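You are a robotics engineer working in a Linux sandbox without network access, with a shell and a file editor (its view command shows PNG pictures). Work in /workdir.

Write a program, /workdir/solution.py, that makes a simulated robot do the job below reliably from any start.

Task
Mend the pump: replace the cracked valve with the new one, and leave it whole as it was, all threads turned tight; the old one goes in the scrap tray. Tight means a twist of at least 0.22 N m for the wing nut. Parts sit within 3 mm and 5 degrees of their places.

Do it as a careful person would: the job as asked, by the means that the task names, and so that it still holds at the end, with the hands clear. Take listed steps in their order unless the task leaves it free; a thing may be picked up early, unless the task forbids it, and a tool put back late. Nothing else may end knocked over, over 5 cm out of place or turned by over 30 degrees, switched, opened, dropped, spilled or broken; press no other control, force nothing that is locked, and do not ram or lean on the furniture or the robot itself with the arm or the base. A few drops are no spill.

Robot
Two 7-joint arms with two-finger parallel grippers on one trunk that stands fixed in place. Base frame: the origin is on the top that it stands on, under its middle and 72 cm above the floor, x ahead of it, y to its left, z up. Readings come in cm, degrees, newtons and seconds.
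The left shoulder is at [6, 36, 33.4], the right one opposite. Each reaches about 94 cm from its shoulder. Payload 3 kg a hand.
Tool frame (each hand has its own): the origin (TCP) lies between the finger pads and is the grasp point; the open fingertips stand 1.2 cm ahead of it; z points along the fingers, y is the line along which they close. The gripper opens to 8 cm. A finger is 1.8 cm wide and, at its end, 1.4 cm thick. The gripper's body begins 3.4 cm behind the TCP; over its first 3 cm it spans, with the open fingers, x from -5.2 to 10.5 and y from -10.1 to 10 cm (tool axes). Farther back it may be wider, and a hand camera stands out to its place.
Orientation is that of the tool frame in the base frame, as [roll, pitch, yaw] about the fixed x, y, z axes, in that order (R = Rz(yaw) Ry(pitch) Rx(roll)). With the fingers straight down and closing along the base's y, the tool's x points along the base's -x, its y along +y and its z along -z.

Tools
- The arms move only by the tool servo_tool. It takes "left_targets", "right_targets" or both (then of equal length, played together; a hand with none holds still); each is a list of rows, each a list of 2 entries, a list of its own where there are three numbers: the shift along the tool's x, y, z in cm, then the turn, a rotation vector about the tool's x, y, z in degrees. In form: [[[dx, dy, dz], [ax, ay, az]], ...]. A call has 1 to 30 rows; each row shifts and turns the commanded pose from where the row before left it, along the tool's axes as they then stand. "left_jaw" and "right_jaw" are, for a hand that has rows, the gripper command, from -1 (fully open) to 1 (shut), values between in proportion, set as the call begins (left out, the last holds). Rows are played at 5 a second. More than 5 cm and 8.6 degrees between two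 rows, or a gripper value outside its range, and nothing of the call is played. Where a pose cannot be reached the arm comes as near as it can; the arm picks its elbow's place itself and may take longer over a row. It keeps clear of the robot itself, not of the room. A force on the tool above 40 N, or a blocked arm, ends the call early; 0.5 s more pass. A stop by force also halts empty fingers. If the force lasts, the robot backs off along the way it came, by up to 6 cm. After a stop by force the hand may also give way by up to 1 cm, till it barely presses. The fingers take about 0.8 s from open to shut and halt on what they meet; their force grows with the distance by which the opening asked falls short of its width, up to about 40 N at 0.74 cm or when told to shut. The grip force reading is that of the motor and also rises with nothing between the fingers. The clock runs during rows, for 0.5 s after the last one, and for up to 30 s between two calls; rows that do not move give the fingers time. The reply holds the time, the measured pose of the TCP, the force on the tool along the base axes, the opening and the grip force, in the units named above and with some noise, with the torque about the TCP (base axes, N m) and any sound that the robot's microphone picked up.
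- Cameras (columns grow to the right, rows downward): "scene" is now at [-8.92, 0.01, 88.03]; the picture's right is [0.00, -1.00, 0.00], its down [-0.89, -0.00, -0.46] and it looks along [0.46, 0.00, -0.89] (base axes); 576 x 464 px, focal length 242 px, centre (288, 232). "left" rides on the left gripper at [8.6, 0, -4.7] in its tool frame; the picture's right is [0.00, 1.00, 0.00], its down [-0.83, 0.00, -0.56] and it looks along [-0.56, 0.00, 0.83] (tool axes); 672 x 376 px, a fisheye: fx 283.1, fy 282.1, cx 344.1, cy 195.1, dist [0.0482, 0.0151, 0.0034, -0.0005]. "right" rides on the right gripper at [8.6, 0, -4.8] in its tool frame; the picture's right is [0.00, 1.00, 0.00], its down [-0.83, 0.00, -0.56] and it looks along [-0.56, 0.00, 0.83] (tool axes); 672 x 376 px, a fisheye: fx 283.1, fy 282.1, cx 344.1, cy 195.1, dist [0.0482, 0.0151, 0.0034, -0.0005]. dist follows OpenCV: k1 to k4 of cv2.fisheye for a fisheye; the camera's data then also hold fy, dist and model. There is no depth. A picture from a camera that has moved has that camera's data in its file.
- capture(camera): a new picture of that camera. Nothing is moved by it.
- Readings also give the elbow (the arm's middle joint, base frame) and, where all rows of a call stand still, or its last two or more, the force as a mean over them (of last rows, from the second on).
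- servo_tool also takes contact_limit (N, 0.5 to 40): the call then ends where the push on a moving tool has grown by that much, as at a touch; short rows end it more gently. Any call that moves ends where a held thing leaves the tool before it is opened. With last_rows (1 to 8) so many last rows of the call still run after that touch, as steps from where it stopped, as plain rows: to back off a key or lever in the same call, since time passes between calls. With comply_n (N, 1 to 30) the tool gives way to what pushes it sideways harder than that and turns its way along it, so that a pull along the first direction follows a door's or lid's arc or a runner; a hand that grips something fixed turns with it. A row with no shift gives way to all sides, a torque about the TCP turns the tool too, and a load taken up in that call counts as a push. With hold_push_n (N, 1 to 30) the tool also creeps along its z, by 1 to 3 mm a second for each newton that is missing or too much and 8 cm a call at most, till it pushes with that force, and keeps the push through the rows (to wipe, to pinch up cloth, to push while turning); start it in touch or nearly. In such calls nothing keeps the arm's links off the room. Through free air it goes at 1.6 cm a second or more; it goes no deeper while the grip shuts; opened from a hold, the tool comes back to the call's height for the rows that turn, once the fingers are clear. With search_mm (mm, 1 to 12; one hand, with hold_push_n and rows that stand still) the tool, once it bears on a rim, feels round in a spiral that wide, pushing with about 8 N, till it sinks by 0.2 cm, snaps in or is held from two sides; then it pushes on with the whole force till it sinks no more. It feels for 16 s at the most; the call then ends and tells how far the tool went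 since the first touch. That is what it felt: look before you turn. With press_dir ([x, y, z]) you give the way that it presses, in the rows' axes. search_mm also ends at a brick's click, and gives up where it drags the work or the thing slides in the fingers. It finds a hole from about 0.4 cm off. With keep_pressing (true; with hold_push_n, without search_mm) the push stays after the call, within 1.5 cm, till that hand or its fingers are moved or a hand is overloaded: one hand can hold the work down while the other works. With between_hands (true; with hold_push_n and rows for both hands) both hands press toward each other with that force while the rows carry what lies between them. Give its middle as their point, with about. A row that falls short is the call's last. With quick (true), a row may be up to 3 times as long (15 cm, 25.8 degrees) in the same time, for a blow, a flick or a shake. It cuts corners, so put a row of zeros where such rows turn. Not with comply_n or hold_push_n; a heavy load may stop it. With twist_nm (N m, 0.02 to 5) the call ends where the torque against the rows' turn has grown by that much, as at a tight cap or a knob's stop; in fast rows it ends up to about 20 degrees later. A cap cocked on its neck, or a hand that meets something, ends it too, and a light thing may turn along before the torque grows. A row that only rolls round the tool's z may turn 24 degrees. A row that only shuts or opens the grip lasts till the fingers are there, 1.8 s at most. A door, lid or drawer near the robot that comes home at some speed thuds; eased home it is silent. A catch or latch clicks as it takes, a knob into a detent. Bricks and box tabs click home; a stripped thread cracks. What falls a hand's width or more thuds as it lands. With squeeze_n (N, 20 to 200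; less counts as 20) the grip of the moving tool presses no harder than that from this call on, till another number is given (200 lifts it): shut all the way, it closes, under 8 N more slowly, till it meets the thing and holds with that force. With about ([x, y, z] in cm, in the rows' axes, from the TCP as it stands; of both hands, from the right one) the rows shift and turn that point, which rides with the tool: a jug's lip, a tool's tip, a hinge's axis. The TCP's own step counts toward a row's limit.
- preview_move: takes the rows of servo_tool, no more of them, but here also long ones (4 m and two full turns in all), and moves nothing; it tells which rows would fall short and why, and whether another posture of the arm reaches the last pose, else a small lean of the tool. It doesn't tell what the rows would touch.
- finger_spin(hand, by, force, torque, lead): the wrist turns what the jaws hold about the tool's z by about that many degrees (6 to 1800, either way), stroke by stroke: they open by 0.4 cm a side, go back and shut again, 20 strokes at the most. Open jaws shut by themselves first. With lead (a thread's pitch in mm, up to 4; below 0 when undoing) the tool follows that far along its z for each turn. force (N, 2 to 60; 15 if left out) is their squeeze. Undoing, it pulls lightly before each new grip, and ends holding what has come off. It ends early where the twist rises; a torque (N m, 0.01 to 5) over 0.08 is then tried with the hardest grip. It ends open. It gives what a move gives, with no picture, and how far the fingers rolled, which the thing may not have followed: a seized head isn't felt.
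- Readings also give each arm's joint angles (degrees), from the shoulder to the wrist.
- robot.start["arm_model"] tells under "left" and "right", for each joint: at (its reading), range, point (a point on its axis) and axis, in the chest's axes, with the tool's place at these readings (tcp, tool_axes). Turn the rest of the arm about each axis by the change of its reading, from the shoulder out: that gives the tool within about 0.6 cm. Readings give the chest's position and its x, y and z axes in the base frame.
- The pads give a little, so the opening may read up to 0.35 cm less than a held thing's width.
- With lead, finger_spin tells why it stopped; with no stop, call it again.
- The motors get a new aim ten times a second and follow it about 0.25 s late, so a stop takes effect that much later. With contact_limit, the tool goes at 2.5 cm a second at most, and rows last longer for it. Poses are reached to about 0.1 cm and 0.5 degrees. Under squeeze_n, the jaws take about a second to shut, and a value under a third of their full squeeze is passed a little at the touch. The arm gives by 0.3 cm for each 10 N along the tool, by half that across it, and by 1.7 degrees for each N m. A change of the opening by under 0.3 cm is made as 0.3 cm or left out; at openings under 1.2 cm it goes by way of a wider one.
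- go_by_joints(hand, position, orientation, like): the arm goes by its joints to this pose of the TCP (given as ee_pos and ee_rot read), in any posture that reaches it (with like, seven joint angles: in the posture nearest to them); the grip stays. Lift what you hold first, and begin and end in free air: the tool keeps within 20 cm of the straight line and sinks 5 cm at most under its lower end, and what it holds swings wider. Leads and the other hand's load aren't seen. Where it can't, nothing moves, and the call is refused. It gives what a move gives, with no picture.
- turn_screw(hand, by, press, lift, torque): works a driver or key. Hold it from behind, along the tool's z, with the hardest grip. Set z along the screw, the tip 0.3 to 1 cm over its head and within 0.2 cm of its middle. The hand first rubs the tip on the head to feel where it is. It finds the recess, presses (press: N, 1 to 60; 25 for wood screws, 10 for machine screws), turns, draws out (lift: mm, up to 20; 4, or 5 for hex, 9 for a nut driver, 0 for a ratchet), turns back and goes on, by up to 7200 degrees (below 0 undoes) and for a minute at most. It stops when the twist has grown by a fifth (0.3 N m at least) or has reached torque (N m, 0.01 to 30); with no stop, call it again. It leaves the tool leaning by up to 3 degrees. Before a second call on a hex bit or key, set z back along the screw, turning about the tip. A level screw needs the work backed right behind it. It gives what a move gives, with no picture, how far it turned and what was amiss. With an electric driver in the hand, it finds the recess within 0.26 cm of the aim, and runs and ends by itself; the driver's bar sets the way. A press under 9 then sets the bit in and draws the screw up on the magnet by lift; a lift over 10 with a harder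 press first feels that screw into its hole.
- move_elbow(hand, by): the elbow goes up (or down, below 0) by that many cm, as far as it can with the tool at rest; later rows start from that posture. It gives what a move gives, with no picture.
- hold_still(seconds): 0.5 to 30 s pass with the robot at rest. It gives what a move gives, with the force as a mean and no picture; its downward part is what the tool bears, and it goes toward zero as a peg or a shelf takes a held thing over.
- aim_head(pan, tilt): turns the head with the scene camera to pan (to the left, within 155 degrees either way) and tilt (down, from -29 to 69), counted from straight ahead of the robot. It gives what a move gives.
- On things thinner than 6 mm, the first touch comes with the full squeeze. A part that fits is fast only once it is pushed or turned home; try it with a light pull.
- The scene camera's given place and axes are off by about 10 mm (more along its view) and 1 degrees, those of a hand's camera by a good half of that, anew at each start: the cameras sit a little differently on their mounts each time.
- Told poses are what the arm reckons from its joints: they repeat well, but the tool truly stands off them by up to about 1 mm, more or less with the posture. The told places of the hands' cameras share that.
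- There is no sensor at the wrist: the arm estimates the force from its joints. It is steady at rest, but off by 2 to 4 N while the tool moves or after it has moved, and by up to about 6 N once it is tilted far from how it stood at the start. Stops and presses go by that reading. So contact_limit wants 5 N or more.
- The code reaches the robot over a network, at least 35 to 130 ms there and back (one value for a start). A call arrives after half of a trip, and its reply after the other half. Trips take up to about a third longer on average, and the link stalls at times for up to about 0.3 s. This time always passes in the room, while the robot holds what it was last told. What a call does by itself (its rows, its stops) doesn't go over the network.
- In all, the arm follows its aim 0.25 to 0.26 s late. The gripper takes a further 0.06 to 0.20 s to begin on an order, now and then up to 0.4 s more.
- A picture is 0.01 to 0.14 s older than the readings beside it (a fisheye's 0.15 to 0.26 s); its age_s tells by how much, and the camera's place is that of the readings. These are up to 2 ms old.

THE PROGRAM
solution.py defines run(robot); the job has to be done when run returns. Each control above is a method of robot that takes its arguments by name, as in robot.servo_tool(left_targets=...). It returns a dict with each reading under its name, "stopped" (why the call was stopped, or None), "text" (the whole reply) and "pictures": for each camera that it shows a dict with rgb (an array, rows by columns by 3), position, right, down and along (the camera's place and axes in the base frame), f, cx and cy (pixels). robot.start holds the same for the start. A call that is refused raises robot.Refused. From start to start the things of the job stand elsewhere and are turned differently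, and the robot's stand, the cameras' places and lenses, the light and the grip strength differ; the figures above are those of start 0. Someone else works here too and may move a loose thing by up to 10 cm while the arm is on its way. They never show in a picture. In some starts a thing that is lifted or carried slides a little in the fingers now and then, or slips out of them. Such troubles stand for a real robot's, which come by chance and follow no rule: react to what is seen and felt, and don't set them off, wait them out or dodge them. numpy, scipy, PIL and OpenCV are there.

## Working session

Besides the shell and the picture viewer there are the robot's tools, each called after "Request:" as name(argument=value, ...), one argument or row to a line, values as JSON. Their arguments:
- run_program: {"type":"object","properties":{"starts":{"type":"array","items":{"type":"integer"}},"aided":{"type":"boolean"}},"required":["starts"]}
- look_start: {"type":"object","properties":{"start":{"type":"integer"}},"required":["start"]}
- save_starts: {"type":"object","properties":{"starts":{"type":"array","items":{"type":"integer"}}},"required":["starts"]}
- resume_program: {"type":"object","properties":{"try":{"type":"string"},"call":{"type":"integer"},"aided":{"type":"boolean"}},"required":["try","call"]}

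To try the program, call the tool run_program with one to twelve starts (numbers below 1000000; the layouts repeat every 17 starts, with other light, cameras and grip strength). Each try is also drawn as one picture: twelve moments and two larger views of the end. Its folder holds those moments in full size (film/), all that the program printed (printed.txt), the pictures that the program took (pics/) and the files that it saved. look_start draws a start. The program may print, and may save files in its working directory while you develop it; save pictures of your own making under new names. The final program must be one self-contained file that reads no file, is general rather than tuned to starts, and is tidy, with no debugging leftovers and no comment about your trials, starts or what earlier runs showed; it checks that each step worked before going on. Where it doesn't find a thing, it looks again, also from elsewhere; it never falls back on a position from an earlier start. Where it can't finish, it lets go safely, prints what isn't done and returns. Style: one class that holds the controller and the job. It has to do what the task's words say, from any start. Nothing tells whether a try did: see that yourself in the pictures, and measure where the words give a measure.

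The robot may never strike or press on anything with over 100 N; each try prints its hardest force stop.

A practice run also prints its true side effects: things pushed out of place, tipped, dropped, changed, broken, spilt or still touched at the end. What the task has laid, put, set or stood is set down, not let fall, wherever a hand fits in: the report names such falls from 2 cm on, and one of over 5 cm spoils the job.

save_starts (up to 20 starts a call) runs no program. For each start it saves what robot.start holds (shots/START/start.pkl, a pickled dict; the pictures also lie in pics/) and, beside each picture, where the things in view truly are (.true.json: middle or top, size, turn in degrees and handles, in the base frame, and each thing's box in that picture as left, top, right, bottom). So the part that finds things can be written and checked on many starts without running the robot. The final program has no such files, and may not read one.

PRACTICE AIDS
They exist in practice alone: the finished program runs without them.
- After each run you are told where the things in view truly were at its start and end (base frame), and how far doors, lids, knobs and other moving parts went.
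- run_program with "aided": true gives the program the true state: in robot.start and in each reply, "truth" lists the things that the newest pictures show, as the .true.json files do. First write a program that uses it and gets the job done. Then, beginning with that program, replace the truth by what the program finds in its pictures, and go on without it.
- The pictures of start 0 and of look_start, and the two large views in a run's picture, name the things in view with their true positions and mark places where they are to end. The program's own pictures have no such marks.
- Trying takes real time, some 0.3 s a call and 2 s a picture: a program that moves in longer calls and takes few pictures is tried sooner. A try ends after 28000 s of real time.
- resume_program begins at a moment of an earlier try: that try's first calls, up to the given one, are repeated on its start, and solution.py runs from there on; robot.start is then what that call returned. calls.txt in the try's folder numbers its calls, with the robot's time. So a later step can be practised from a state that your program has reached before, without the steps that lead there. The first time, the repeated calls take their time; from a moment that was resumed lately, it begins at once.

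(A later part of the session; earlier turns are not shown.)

View /workdir/pics/all0.png

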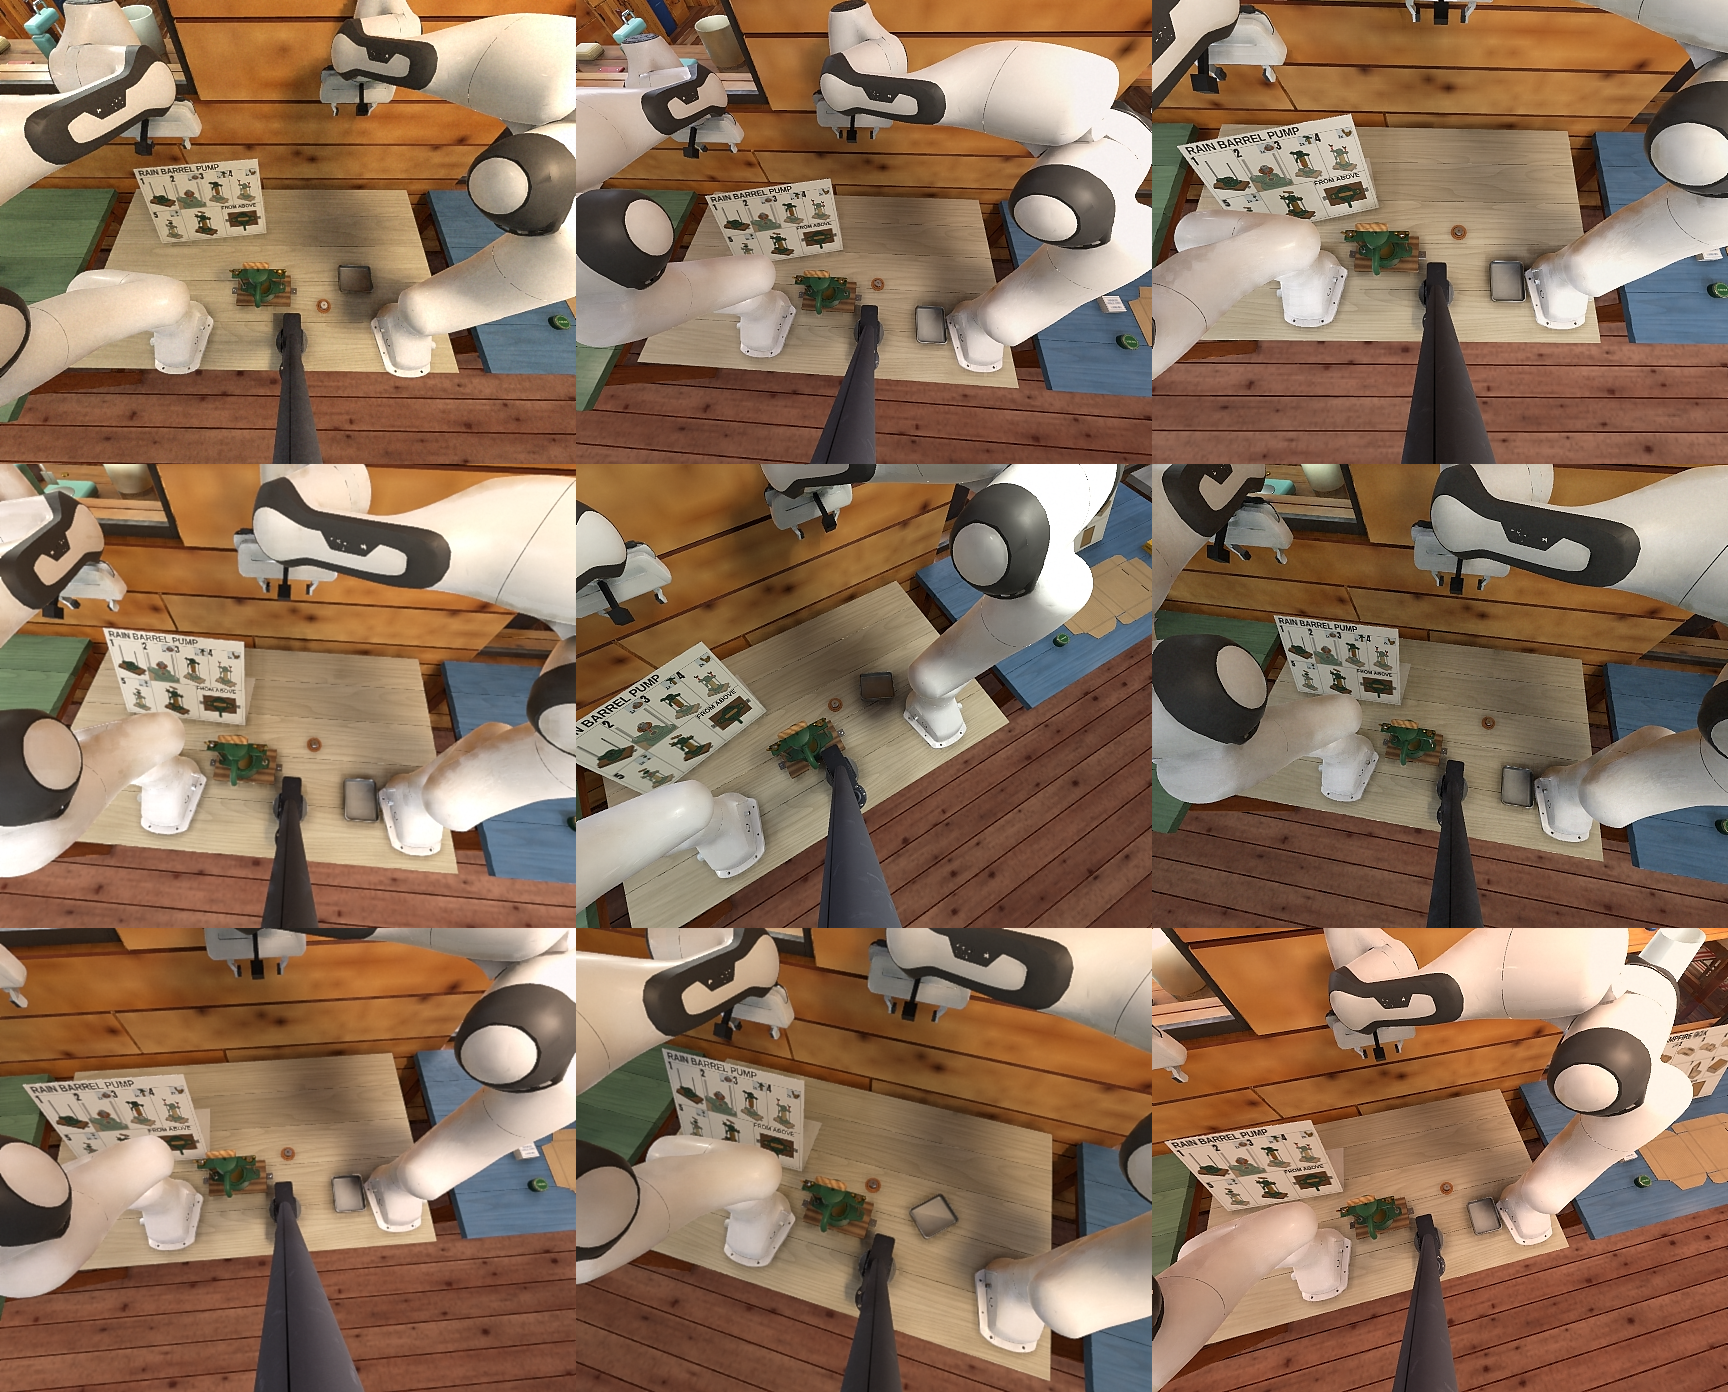

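View /workdir/pics/all1.png

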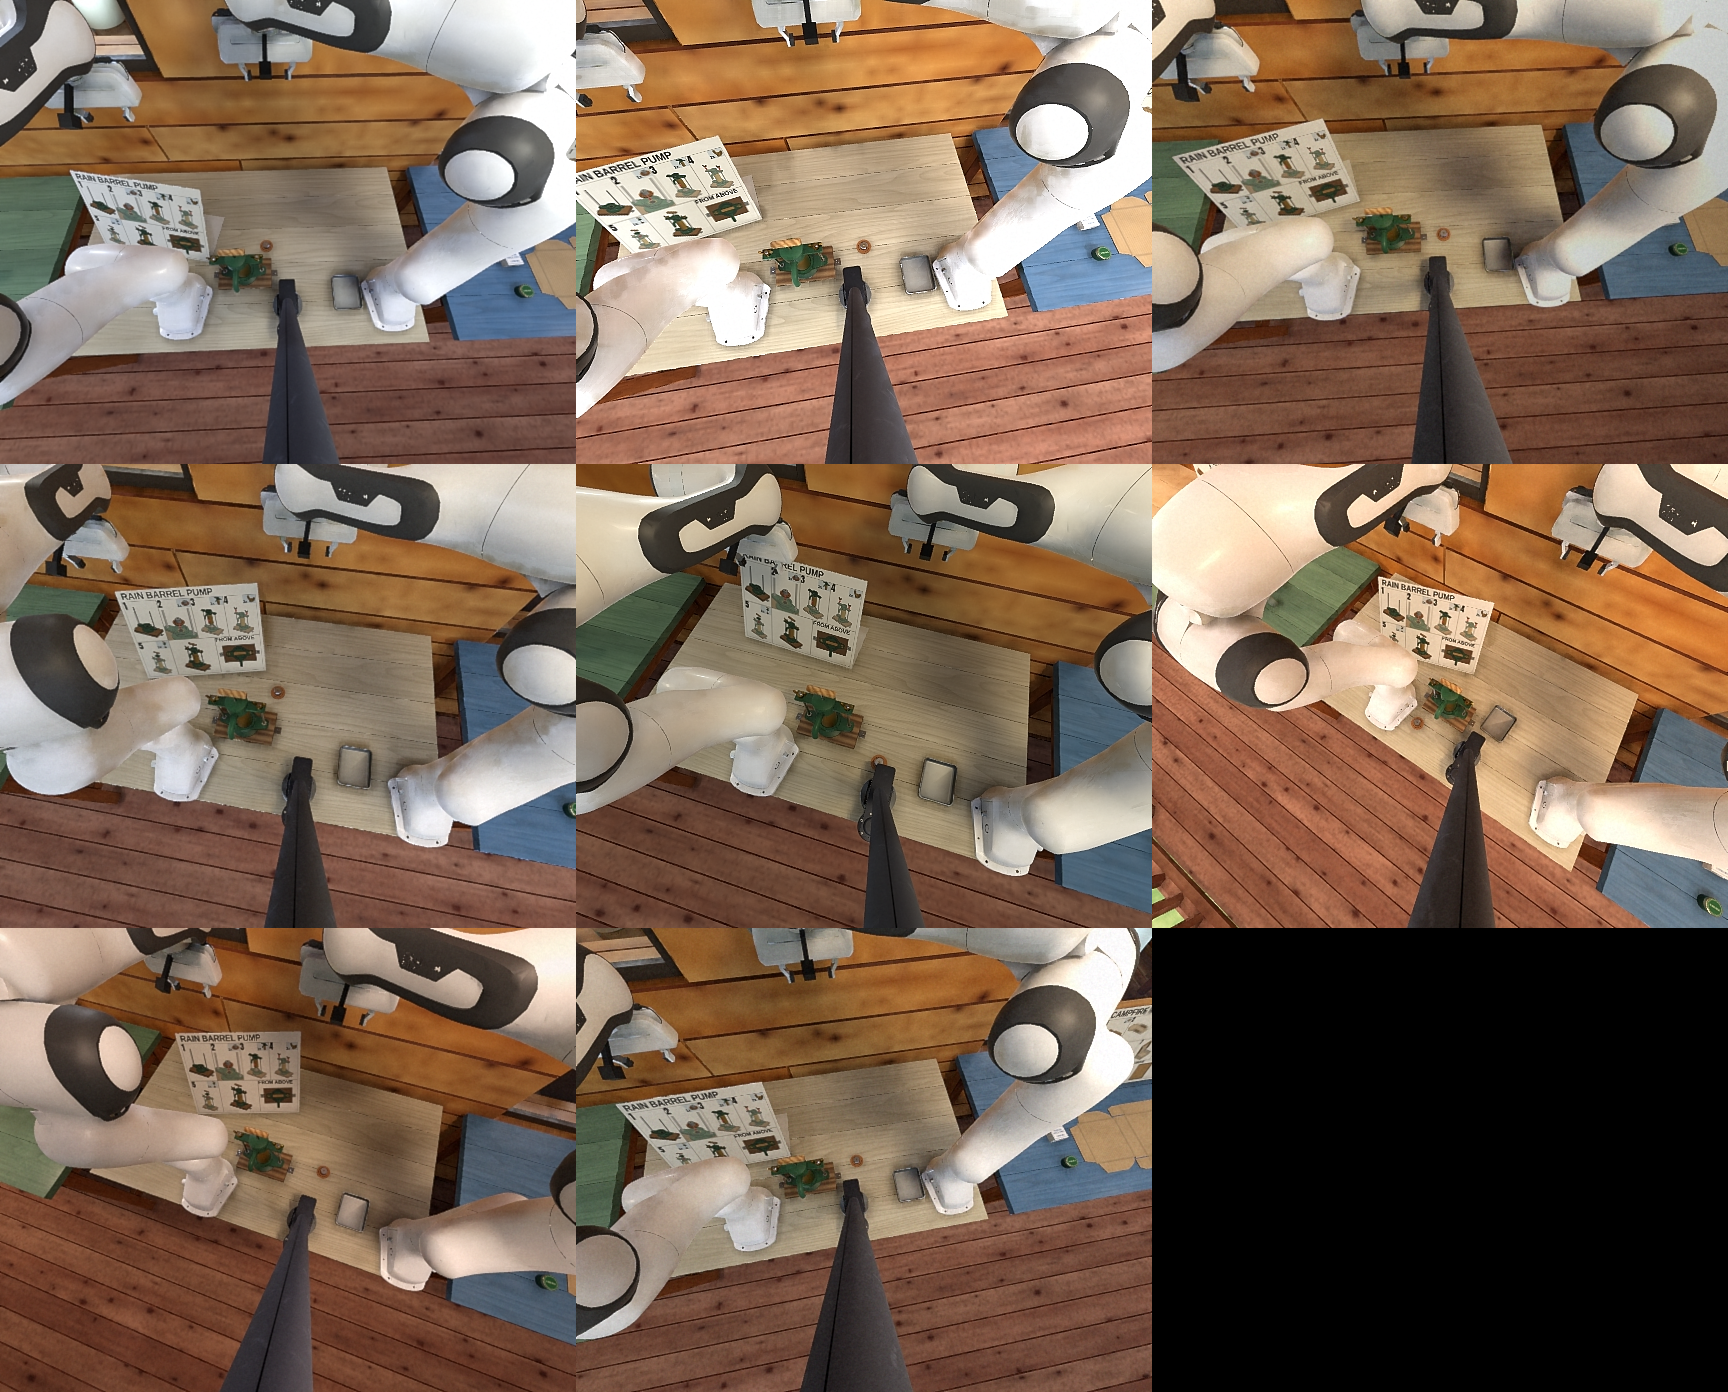

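```bash
mkdir -p /workdir/dev; cd /workdir; cat > dev/base.py <<'EOF'
import numpy as np, cv2, pickle, time
from scipy.spatial.transform import Rotation as Rot
np.set_printoptions(precision=2, suppress=True, linewidth=200)

CAM_POS = np.array([8.6, 0, -4.75])
CAM_AX = np.array([[0,1,0],[-0.827,0,-0.562],[-0.562,0,0.827]]).T  # columns right, down, along in tool

def down(yaw=0.0):
    return Rot.from_euler('z', yaw, degrees=True).as_matrix() @ np.diag([-1.,1,-1])

class Dev:
    def __init__(s, robot):
        s.r = robot; s.last = robot.start; s.n = 0
    def pose(s, h):
        return np.array(s.last[h+'_ee_pos'], float), Rot.from_euler('xyz', s.last[h+'_ee_rot'], degrees=True).as_matrix()
    def rows(s, h, p, R, step=4.5, turn=8.0, frm=None):
        p0, R0 = frm if frm else s.pose(h)
        rv = Rot.from_matrix(R0.T @ R).as_rotvec()
        n = int(max(1, np.ceil(np.linalg.norm(p-p0)/step), np.ceil(np.degrees(np.linalg.norm(rv))/turn)))
        out = []; Rc = R0
        dR = Rot.from_rotvec(rv/n).as_matrix()
        for i in range(n):
            out.append([(Rc.T @ (np.array(p)-p0)/n).tolist(), np.degrees(rv/n).tolist()])
            Rc = Rc @ dR
        return out
    def report(s, h, tag=''):
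        L = s.last
        print(tag, h, 't', L['t'], 'pos', L[h+'_ee_pos'], 'rot', L[h+'_ee_rot'], 'F', L[h+'_contact_force'], 'T', L[h+'_ft_torque'], 'w', L[h+'_grip_width'], 'gf', L[h+'_finger_force'], 'q', L[h+'_joint angles'], 'stopped', L['stopped'], 'pics', list(L.get('pictures', {})))
        extra = [l for l in L['text'].split('\n') if not l.startswith(('left_', 'right_', 't:', 'chest', 'head pan'))]
        if extra: print('     TEXT:', extra)
    def go(s, h, p, R=None, step=4.5, turn=8.0, tag='', **kw):
        if R is None: R = s.pose(h)[1]
        rows = s.rows(h, np.array(p, float), R, step, turn)
        while rows:
            s.last = s.r.servo_tool(**{h+'_targets': rows[:30]}, **kw)
            rows = rows[30:]
            if s.last['stopped']: break
        s.report(h, tag)
        return s.last
    def jaw(s, h, w, n=4, **kw):
        s.last = s.r.servo_tool(**{h+'_targets': [[[0,0,0],[0,0,0]]]*n, h+'_jaw': float(np.clip(1-w/4, -1, 1))}, **kw)
        s.report(h, 'jaw')
    def call(s, name, h, **kw):
        s.last = getattr(s.r, name)(**kw); s.report(h, name); return s.last
    def snap(s, cam, name):
        out = s.r.capture(camera=cam)
        pic = out['pictures'][cam]
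        pic = dict(pic)
        if cam != 'scene': pic['tool'] = s.pose(cam)
        pic['truth'] = out.get('truth')
        pickle.dump(pic, open(f'{name}.pkl', 'wb'))
        return pic
    @staticmethod
    def camera_pose(cam, target, up=(0,0,-1)):
        """tool pose for camera at cam looking at target, picture's up toward 'up'"""
        a = np.array(target, float) - cam; a /= np.linalg.norm(a)
        d = -np.array(up, float); d -= a*(a@d); d /= np.linalg.norm(d)
        r = np.cross(d, a)
        R = np.column_stack([r, d, a]) @ np.linalg.inv(CAM_AX)
        R = Rot.from_matrix(R).as_matrix()
        return np.array(cam) - R @ CAM_POS, R
EOF
cat > dev/e1.py <<'EOF'
def run(robot):
    d = Dev(robot)
    print([k for k in robot.start])
    d.go('left', [38, 55, 52], down(0))
    d.go('right', [35, 0, 42], down(0))
    p, R = d.camera_pose(np.array([27, 27, 29.]), [47.8, 31, 14])
    print(p, Rot.from_matrix(R).as_euler('xyz', degrees=True))
    d.go('right', p+[0,0,10], R)
    d.go('right', p, R)
    d.snap('right', 'leaf0')
    p, R = d.camera_pose(np.array([35, 29, 29.]), [50, 31, 18])
    d.go('right', p, R)
    d.snap('right', 'leaf1')
    d.go('right', [30,10,42], down(0))
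    d.go('right', [20,10,34], down(0))
    d.snap('right', 'top0')
    d.go('right', [17,7,34], down(90))
    d.snap('right', 'top1')
    d.go('right', [17,-4,26], down(90))
    d.snap('right', 'top2')
    d.go('right', [17,-4,13], down(90))
    d.snap('right', 'top3')
    d.go('right', [17,-4,36], down(90))
    d.snap('scene', 'scene')
EOF
cat dev/base.py dev/e1.py > solution.py
```

```text
(no output)
```

Request:
run_program(
  starts=[0],
  aided=true,
)

```text
start 0: the program ran to its end; ended at 22 s after 18 calls; force stops 0; side effects: none; picture: runs/003_start0/film.png
truly, at the start (base frame, cm): new valve middle [11.8, -11.1, 1.1], turned -87.0 degrees; pump barrel middle [13.9, 10.0, 12.6], turned -90.0 degrees; pump plunger middle [17.0, 10.0, 17.9], turned -90.0 degrees; wing nut middle [17.0, 16.4, 20.1], turned -90.0 degrees; wing nut middle [17.0, 3.6, 20.1], turned -90.0 degrees; scrap top [21.5, -23.0, 0.4], turned -92.0 degrees; leaflet middle [47.8, 32.5, 13.3], turned -83.0 degrees
truly, at the end (base frame, cm): new valve middle [11.8, -11.1, 1.1], turned -87.0 degrees; pump barrel middle [13.9, 10.0, 12.6], turned -90.0 degrees; pump plunger middle [17.0, 10.0, 17.9], turned -90.0 degrees; wing nut middle [17.0, 16.4, 20.1], turned -90.0 degrees; wing nut middle [17.0, 3.6, 20.1], turned -90.0 degrees; scrap top [21.5, -23.0, 0.4], turned -92.0 degrees; scrap tray middle [21.5, -23.0, 1.1], turned -92.0 degrees
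llow a turn about the tool's z of: [110.0, -260.0]"]
[36.54 28.84 27.56] [ 180.     20.5  -169.11]
 right t 6.8 pos [36.59, 28.73, 37.69] rot [179.9, 20.3, -169.3] F [-1.7, -1.9, 1.2] T [0.15, -0.18, 0.26] w 8.0 gf 0.0 q [43.2, 26.2, 32.3, 83.4, -34.2, 67.2, 72.6] stopped None pics []
     TEXT: ["right joints allow a turn about the tool's z of: [50.0, -290.0]"]
 right t 8.8 pos [36.52, 28.91, 27.55] rot [179.9, 20.3, -168.8] F [-1.3, -1.4, 1.8] T [0.27, -0.14, 0.14] w 8.0 gf 0.1 q [44.0, 30.4, 29.5, 91.4, -38.8, 56.2, 78.0] stopped None pics []
     TEXT: ["right joints allow a turn about the tool's z of: [40.0, -300.0]"]
 right t 9.9 pos [44.58, 30.3, 27.48] rot [-179.9, 20.0, -172.4] F [-2.0, -1.6, 0.4] T [0.14, -0.27, 0.29] w 8.0 gf 0.1 q [44.6, 39.9, 26.1, 75.7, -38.3, 61.1, 73.2] stopped None pics []
     TEXT: ["right joints allow a turn about the tool's z of: [50.0, -290.0]"]
 right t 12.2 pos [29.98, 10.0, 41.89] rot [180.0, 0.1, -179.9] F [-1.6, -1.8, 0.4] T [0.14, -0.08, 0.1] w 8.0 gf 0.1 q [27.4, -9.3, 32.9, 114.5, 5.1, 73.3, 58.4] stopped None pics []
     TEXT: ["right joints allow a turn about the tool's z of: [60.0, -270.0]"]
 right t 13.4 pos [19.92, 10.02, 34.06] rot [-179.9, 0.2, -180.0] F [-1.2, -1.3, -0.4] T [0.2, -0.13, 0.12] w 8.0 gf 0.0 q [32.6, -15.1, 38.4, 130.3, 10.3, 62.0, 65.1] stopped None pics []
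     TEXT: ["right joints allow a turn about the tool's z of: [80.0, -280.0]"]
 right t 16.6 pos [17.07, 7.0, 34.03] rot [179.8, 0.4, -90.0] F [-1.0, -1.9, 1.6] T [0.3, -0.09, 0.21] w 8.0 gf 0.1 q [47.8, -20.5, 25.8, 137.0, 10.3, 61.6, -22.7] stopped None pics []
     TEXT: ["right joints allow a turn about the tool's z of: [170.0, -190.0]"]
 right t 18.2 pos [16.92, -4.04, 26.05] rot [179.8, -0.1, -90.2] F [-0.6, -2.7, 0.9] T [0.4, -0.02, 0.22] w 8.0 gf 0.1 q [50.9, -34.5, 21.3, 161.0, 15.2, 52.7, -30.5] stopped None pics []
     TEXT: ["right joints allow a turn about the tool's z of: [180.0, -240.0]"]
 right t 19.5 pos [17.04, -4.09, 13.08] rot [-179.8, -0.1, -89.7] F [-0.9, -1.8, 2.3] T [0.18, -0.15, 0.18] w 8.0 gf 0.1 q [47.1, -11.3, 27.4, 167.2, 12.5, 23.5, -27.7] stopped None pics []
     TEXT: ["right joints allow a turn about the tool's z of: [180.0, -190.0]"]
 right t 21.5 pos [17.09, -3.91, 35.89] rot [179.8, 0.0, -90.3] F [-0.3, -2.8, -0.1] T [0.28, -0.14, 0.12] w 8.0 gf 0.1 q [50.1, -41.2, 18.0, 150.5, 12.7, 69.9, -30.3] stopped None pics []
     TEXT: ["right joints allow a turn about the tool's z of: [190.0, -250.0]"]
```

```bash
cd /workdir; ls -R runs/003_start0; cat runs/003_start0/calls.txt; head -8 runs/003_start0/printed.txt
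```

```text
runs/003_start0:
calls.txt
film
film.png
leaf0.pkl
leaf1.pkl
pics
printed.txt
scene.pkl
solution.py
top0.pkl
top1.pkl
top2.pkl
top3.pkl

runs/003_start0/film:
00_0s.png
01_0s.png
02_7s.png
03_7s.png
04_12s.png
05_12s.png
06_18s.png
07_18s.png
08_22s.png
09_22s.png
10_22s.png
11_22s.png

runs/003_start0/pics:
000_left.json
000_left.png
000_right.json
000_right.png
000_scene.json
000_scene.png
006_right.json
006_right.png
008_right.json
008_right.png
012_right.json
012_right.png
014_right.json
014_right.png
017_right.json
017_right.png
019_right.json
019_right.png
021_scene.json
021_scene.png
1 1.9 s servo_tool
2 4.0 s servo_tool
3 6.8 s servo_tool
4 8.8 s servo_tool
5 8.9 s capture
6 9.9 s servo_tool
7 10.0 s capture
8 12.2 s servo_tool
9 13.4 s servo_tool
10 13.6 s capture
11 16.6 s servo_tool
12 16.8 s capture
13 18.2 s servo_tool
14 18.3 s capture
15 19.5 s servo_tool
16 19.7 s capture
17 21.5 s servo_tool
18 21.6 s capture
['stopped', 'text', 't', 'left_ee_pos', 'left_ee_rot', 'left_contact_force', 'left_ft_torque', 'left_grip_width', 'left_finger_force', 'left_joint angles', 'left_elbow', 'right_ee_pos', 'right_ee_rot', 'right_contact_force', 'right_ft_torque', 'right_grip_width', 'right_finger_force', 'right_joint angles', 'right_elbow', 'chest position', 'chest axes', 'head pan, tilt', 'truth', 'pictures', 'arm_model']
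 left t 1.9 pos [37.93, 55.07, 52.04] rot [180.0, 0.1, 179.9] F [-2.1, -2.1, 1.9] T [0.16, -0.41, -0.01] w 8.0 gf 0.1 q [-2.3, -35.3, -19.8, 122.3, -11.3, 91.3, -19.0] stopped None pics []
     TEXT: ["left joints allow a turn about the tool's z of: [250.0, -220.0]"]
 right t 4.0 pos [34.96, -0.03, 41.96] rot [-179.9, 0.2, 179.9] F [-0.3, -0.7, 1.4] T [0.07, -0.02, 0.11] w 8.0 gf 0.1 q [26.6, -19.2, 21.7, 124.6, 7.1, 73.4, 45.2] stopped None pics []
     TEXT: ["right joints allow a turn about the tool's z of: [110.0, -260.0]"]
[36.54 28.84 27.56] [ 180.     20.5  -169.11]
 right t 6.8 pos [36.59, 28.73, 37.69] rot [179.9, 20.3, -169.3] F [-1.7, -1.9, 1.2] T [0.15, -0.18, 0.26] w 8.0 gf 0.0 q [43.2, 26.2, 32.3, 83.4, -34.2, 67.2, 72.6] stopped None pics []
     TEXT: ["right joints allow a turn about the tool's z of: [50.0, -290.0]"]
```

View /workdir/runs/003_start0/film.png

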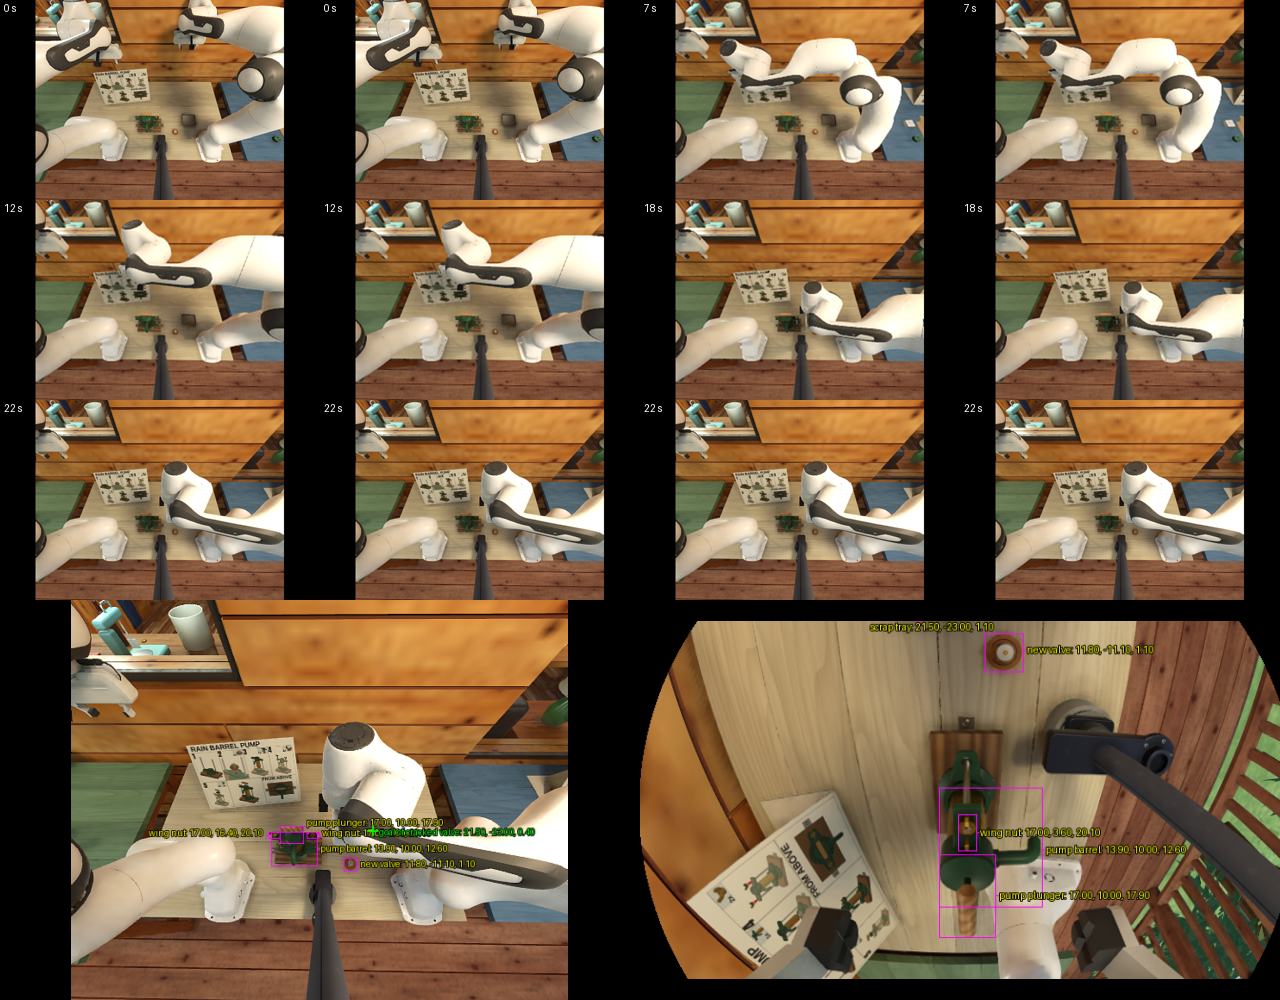

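```bash
cd /workdir; cat > dev/view.py <<'EOF'
import sys, pickle, numpy as np, cv2
def load(p):
    if p.endswith('.pkl'): return pickle.load(open(p,'rb'))['rgb'][:,:,::-1].copy()
    return cv2.imread(p)
if __name__=='__main__':
    out, scale, cols = sys.argv[1], float(sys.argv[2]), int(sys.argv[3])
    ims=[]
    for a in sys.argv[4:]:
        f,*c = a.split(':')
        im=load(f)
        if c:
            x0,y0,x1,y1=map(int,c[0].split(',')); im=im[y0:y1,x0:x1]
        ims.append(cv2.resize(im,None,fx=scale,fy=scale,interpolation=cv2.INTER_CUBIC))
    H=max(i.shape[0] for i in ims); W=max(i.shape[1] for i in ims)
    rows=(len(ims)+cols-1)//cols
    M=np.zeros((H*rows,W*cols,3),np.uint8)
    for k,i in enumerate(ims): M[H*(k//cols):H*(k//cols)+i.shape[0],W*(k%cols):W*(k%cols)+i.shape[1]]=i
    cv2.imwrite(out,M)
EOF
python3 - <<'EOF'
import pickle,cv2,numpy as np
ims=[cv2.resize(pickle.load(open(f'/workdir/runs/003_start0/leaf{i}.pkl','rb'))['rgb'][::-1,::-1,::-1],None,fx=2,fy=2,interpolation=cv2.INTER_CUBIC) for i in (0,1)]
cv2.imwrite('/workdir/pics/v1.png',np.vstack(ims))
EOF
python3 dev/view.py pics/v2.png 1.3 2 runs/003_start0/top{0,1,2,3}.pkl
```

```text
(no output)
```

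View /workdir/pics/v1.png

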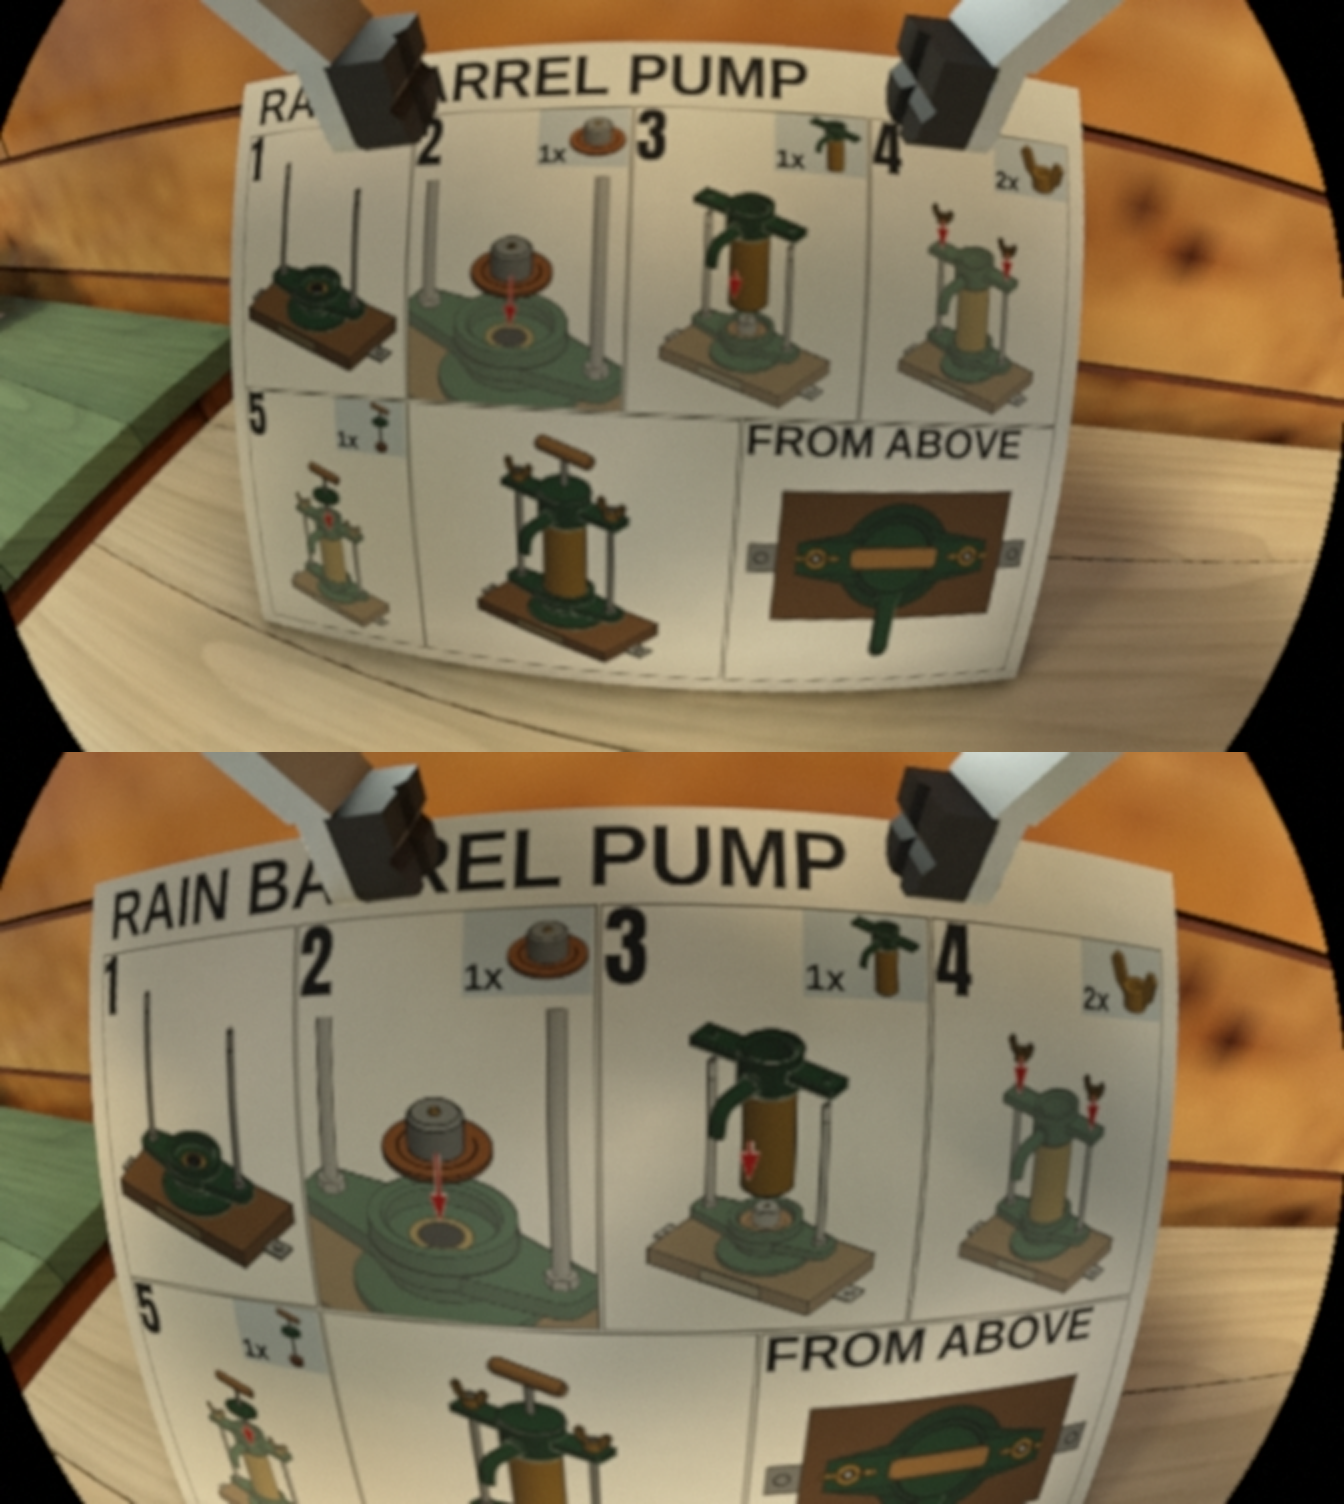

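View /workdir/pics/v2.png

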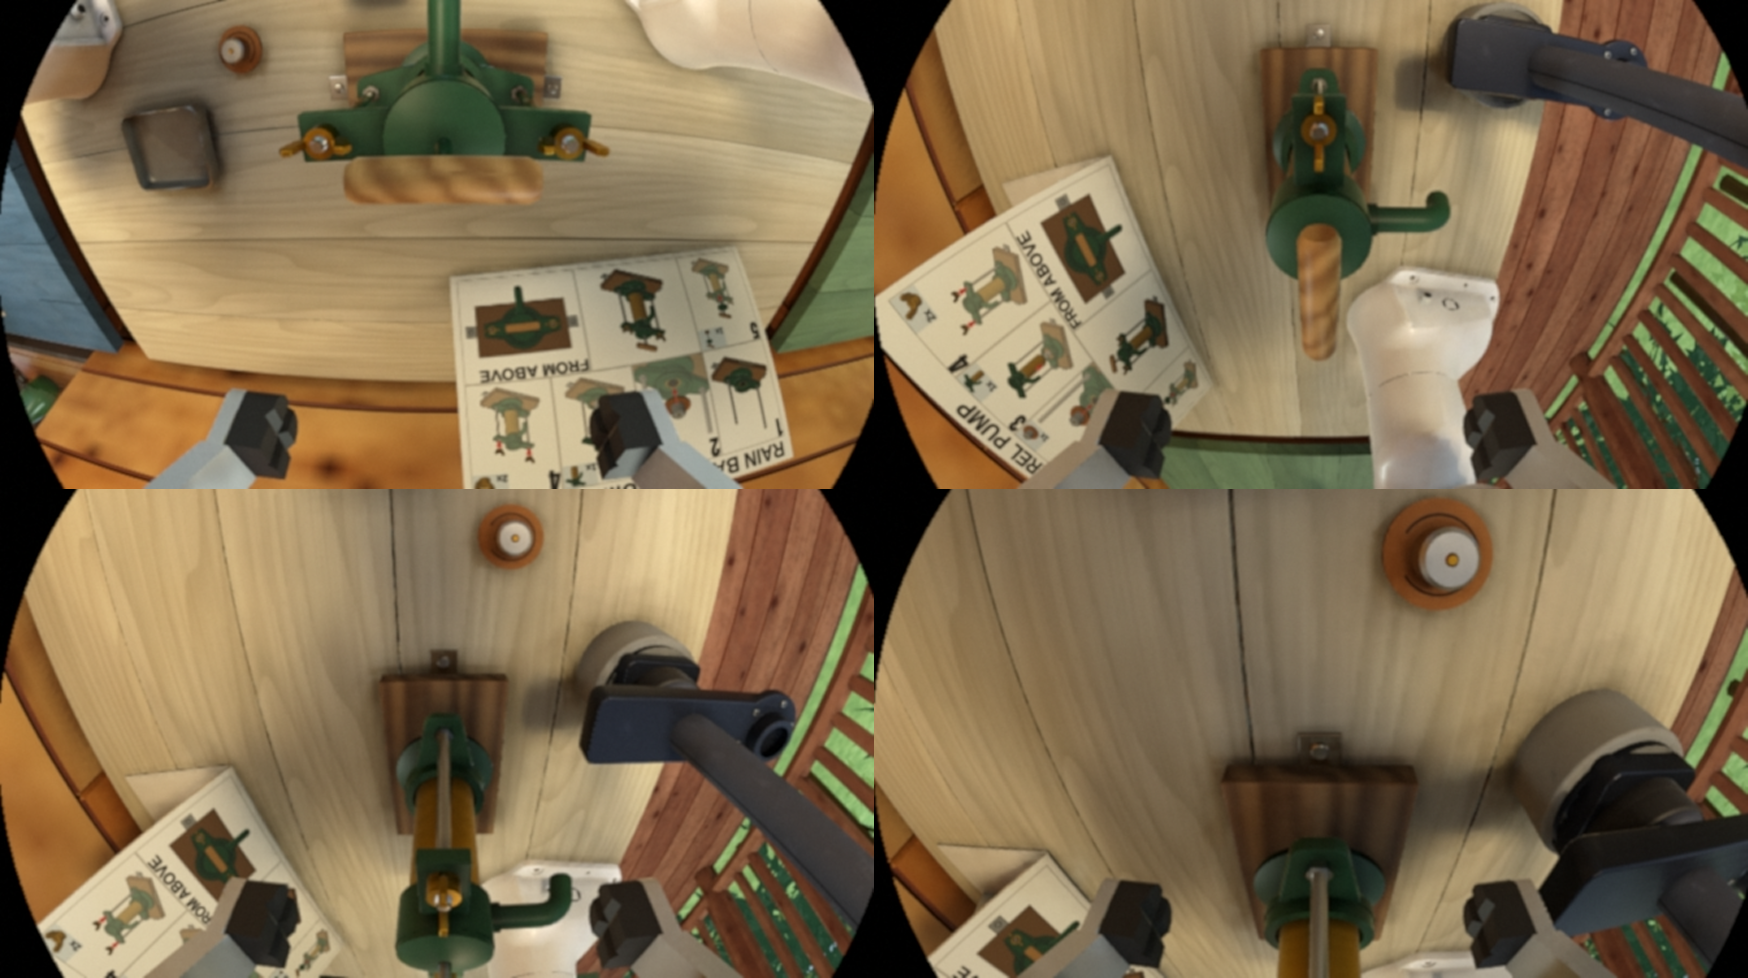

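```bash
cd /workdir; cat > dev/e2.py <<'EOF'
def truth(L):
    for t in L.get('truth') or []:
        print('       ', t['name'], t.get('centre', t.get('top')), t['size'], t['yaw'], t.get('tilt'), t.get('foot_top_z'), {k:v for k,v in t.items() if k not in ('name','centre','top','size','yaw','tilt','foot_top_z','box')})
def run(robot):
    d = Dev(robot)
    d.go('right', [30, 0, 42], down(0))
    d.go('right', [17,10,32], down(90))
    d.go('right', [17,10,25.2], down(90), step=2)
    d.go('right', [17,10,25.2], down(90), step=2)
    d.snap('right', 'p0')
    d.jaw('right', 0, squeeze_n=60)
    d.snap('right', 'p1')
    for z in [26,28,31,34,37,40]:
        d.go('right', [17,10,z], down(90), step=0.5)
        d.call('hold_still','right',seconds=0.5)
        truth(d.snap('right', f'p2_{z}'))
    d.go('right', [35,0,40], down(90))
    d.go('right', [35,-10,18], down(90))
    d.go('right', [35,-10,14], down(90), step=0.25, contact_limit=6)
    truth(d.snap('right', 'p3'))
    d.jaw('right', 8, n=6)
    d.go('right', [35,-10,25], down(90))
    truth(d.snap('right', 'p4'))
    d.go('right', [35,-20,25], down(90))
    d.go('right', [35,-20,12], down(90))
    truth(d.snap('right', 'p5'))
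    d.go('right', [35,-20,35], down(90))
    d.go('right', [17,10,30], down(90))
    truth(d.snap('right', 'p6'))
    d.go('right', [17,15,28], down(90))
    truth(d.snap('right', 'p7'))
    d.go('right', [17,3.6,24], down(90))
    truth(d.snap('right', 'p8'))
EOF
cat dev/base.py dev/e2.py > solution.py
```

```text
(no output)
```

Request:
run_program(
  starts=[0],
  aided=true,
)

```text
start 0: the program ran to its end; ended at 48 s after 42 calls; force stops 0; side effects: none; picture: runs/004_start0/film.png
truly, at the start (base frame, cm): new valve middle [11.8, -11.1, 1.1], turned -87.0 degrees; pump barrel middle [13.9, 10.0, 12.6], turned -90.0 degrees; pump plunger middle [17.0, 10.0, 17.9], turned -90.0 degrees; wing nut middle [17.0, 16.4, 20.1], turned -90.0 degrees; wing nut middle [17.0, 3.6, 20.1], turned -90.0 degrees; scrap top [21.5, -23.0, 0.4], turned -92.0 degrees; leaflet middle [47.8, 32.5, 13.3], turned -83.0 degrees
truly, at the end (base frame, cm): new valve middle [11.8, -11.1, 1.1], turned -87.0 degrees; pump barrel middle [13.9, 10.0, 12.6], turned -90.0 degrees; pump plunger middle [34.3, -10.0, 8.1], turned -90.0 degrees; wing nut middle [17.0, 16.4, 20.1], turned -90.0 degrees; wing nut middle [17.0, 3.6, 20.1], turned -90.0 degrees; scrap top [21.5, -23.0, 0.4], turned -92.0 degrees; scrap tray middle [21.5, -23.0, 1.1], turned -92.0 degrees; leaflet middle [47.8, 32.5, 13.3], turned -83.0 degrees
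[43.0, -12.4, 32.5, 135.2, 8.1, 55.6, -19.5] stopped None pics []
     TEXT: ["right joints allow a turn about the tool's z of: [160.0, -190.0]"]
        new valve [11.8, -11.1, 1.1] [5.0, 5.0, 2.1] -87.0 0 [0.0, 2.1] {}
        pump barrel [13.9, 10.0, 12.6] [15.8, 12.3, 14.5] -90.0 0 [5.4, 19.9] {}
        pump plunger [34.3, -10.0, 8.1] [7.2, 6.0, 16.1] -90.0 0 [0.0, 16.1] {}
        wing nut [17.0, 16.4, 20.1] [3.8, 1.6, 2.4] -90.0 0 [18.9, 21.3] {}
        wing nut [17.0, 3.6, 20.1] [3.8, 1.6, 2.4] -90.0 0 [18.9, 21.3] {}
        scrap [21.5, -23.0, 0.4] [11.4, 9.4] -92.0 None None {}
        leaflet [47.8, 32.5, 13.3] [42.0, 19.3, 26.5] -83.0 0 [0.0, 26.5] {}
        scrap tray [21.5, -23.0, 1.1] [12.0, 10.0, 2.2] -92.0 0 [0.0, 2.2] {}
 right t 46.6 pos [17.0, 15.03, 28.02] rot [179.8, 0.1, -89.7] F [-1.6, -3.6, 1.3] T [0.52, -0.17, -0.05] w 7.98 gf 0.1 q [42.3, -1.2, 35.3, 127.9, 1.1, 53.0, -13.3] stopped None pics []
     TEXT: ["right joints allow a turn about the tool's z of: [130.0, -190.0]"]
        new valve [11.8, -11.1, 1.1] [5.0, 5.0, 2.1] -87.0 0 [0.0, 2.1] {}
        pump barrel [13.9, 10.0, 12.6] [15.8, 12.3, 14.5] -90.0 0 [5.4, 19.9] {}
        pump plunger [34.3, -10.0, 8.1] [7.2, 6.0, 16.1] -90.0 0 [0.0, 16.1] {}
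        wing nut [17.0, 16.4, 20.1] [3.8, 1.6, 2.4] -90.0 0 [18.9, 21.3] {}
        wing nut [17.0, 3.6, 20.1] [3.8, 1.6, 2.4] -90.0 0 [18.9, 21.3] {}
        cracked valve [17.0, 10.0, 6.0] [5.0, 5.0, 2.1] -90.0 0 [5.0, 7.1] {}
        scrap [21.5, -23.0, 0.4] [11.4, 9.4] -92.0 None None {}
        leaflet [47.8, 32.5, 13.3] [42.0, 19.3, 26.5] -83.0 0 [0.0, 26.5] {}
 right t 48.1 pos [16.99, 3.55, 24.01] rot [-179.7, 0.0, -90.2] F [-1.1, -1.1, 0.5] T [0.19, -0.13, 0.12] w 7.98 gf 0.0 q [44.0, -18.4, 31.2, 150.7, 12.8, 45.8, -24.8] stopped None pics []
     TEXT: ["right joints allow a turn about the tool's z of: [170.0, -190.0]"]
        new valve [11.8, -11.1, 1.1] [5.0, 5.0, 2.1] -87.0 0 [0.0, 2.1] {}
        pump barrel [13.9, 10.0, 12.6] [15.8, 12.3, 14.5] -90.0 0 [5.4, 19.9] {}
        pump plunger [34.3, -10.0, 8.1] [7.2, 6.0, 16.1] -90.0 0 [0.0, 16.1] {}
        wing nut [17.0, 16.4, 20.1] [3.8, 1.6, 2.4] -90.0 0 [18.9, 21.3] {}
        wing nut [17.0, 3.6, 20.1] [3.8, 1.6, 2.4] -90.0 0 [18.9, 21.3] {}
        scrap [21.5, -23.0, 0.4] [11.4, 9.4] -92.0 None None {}
        scrap tray [21.5, -23.0, 1.1] [12.0, 10.0, 2.2] -92.0 0 [0.0, 2.2] {}
        leaflet [47.8, 32.5, 13.3] [42.0, 19.3, 26.5] -83.0 0 [0.0, 26.5] {}
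```

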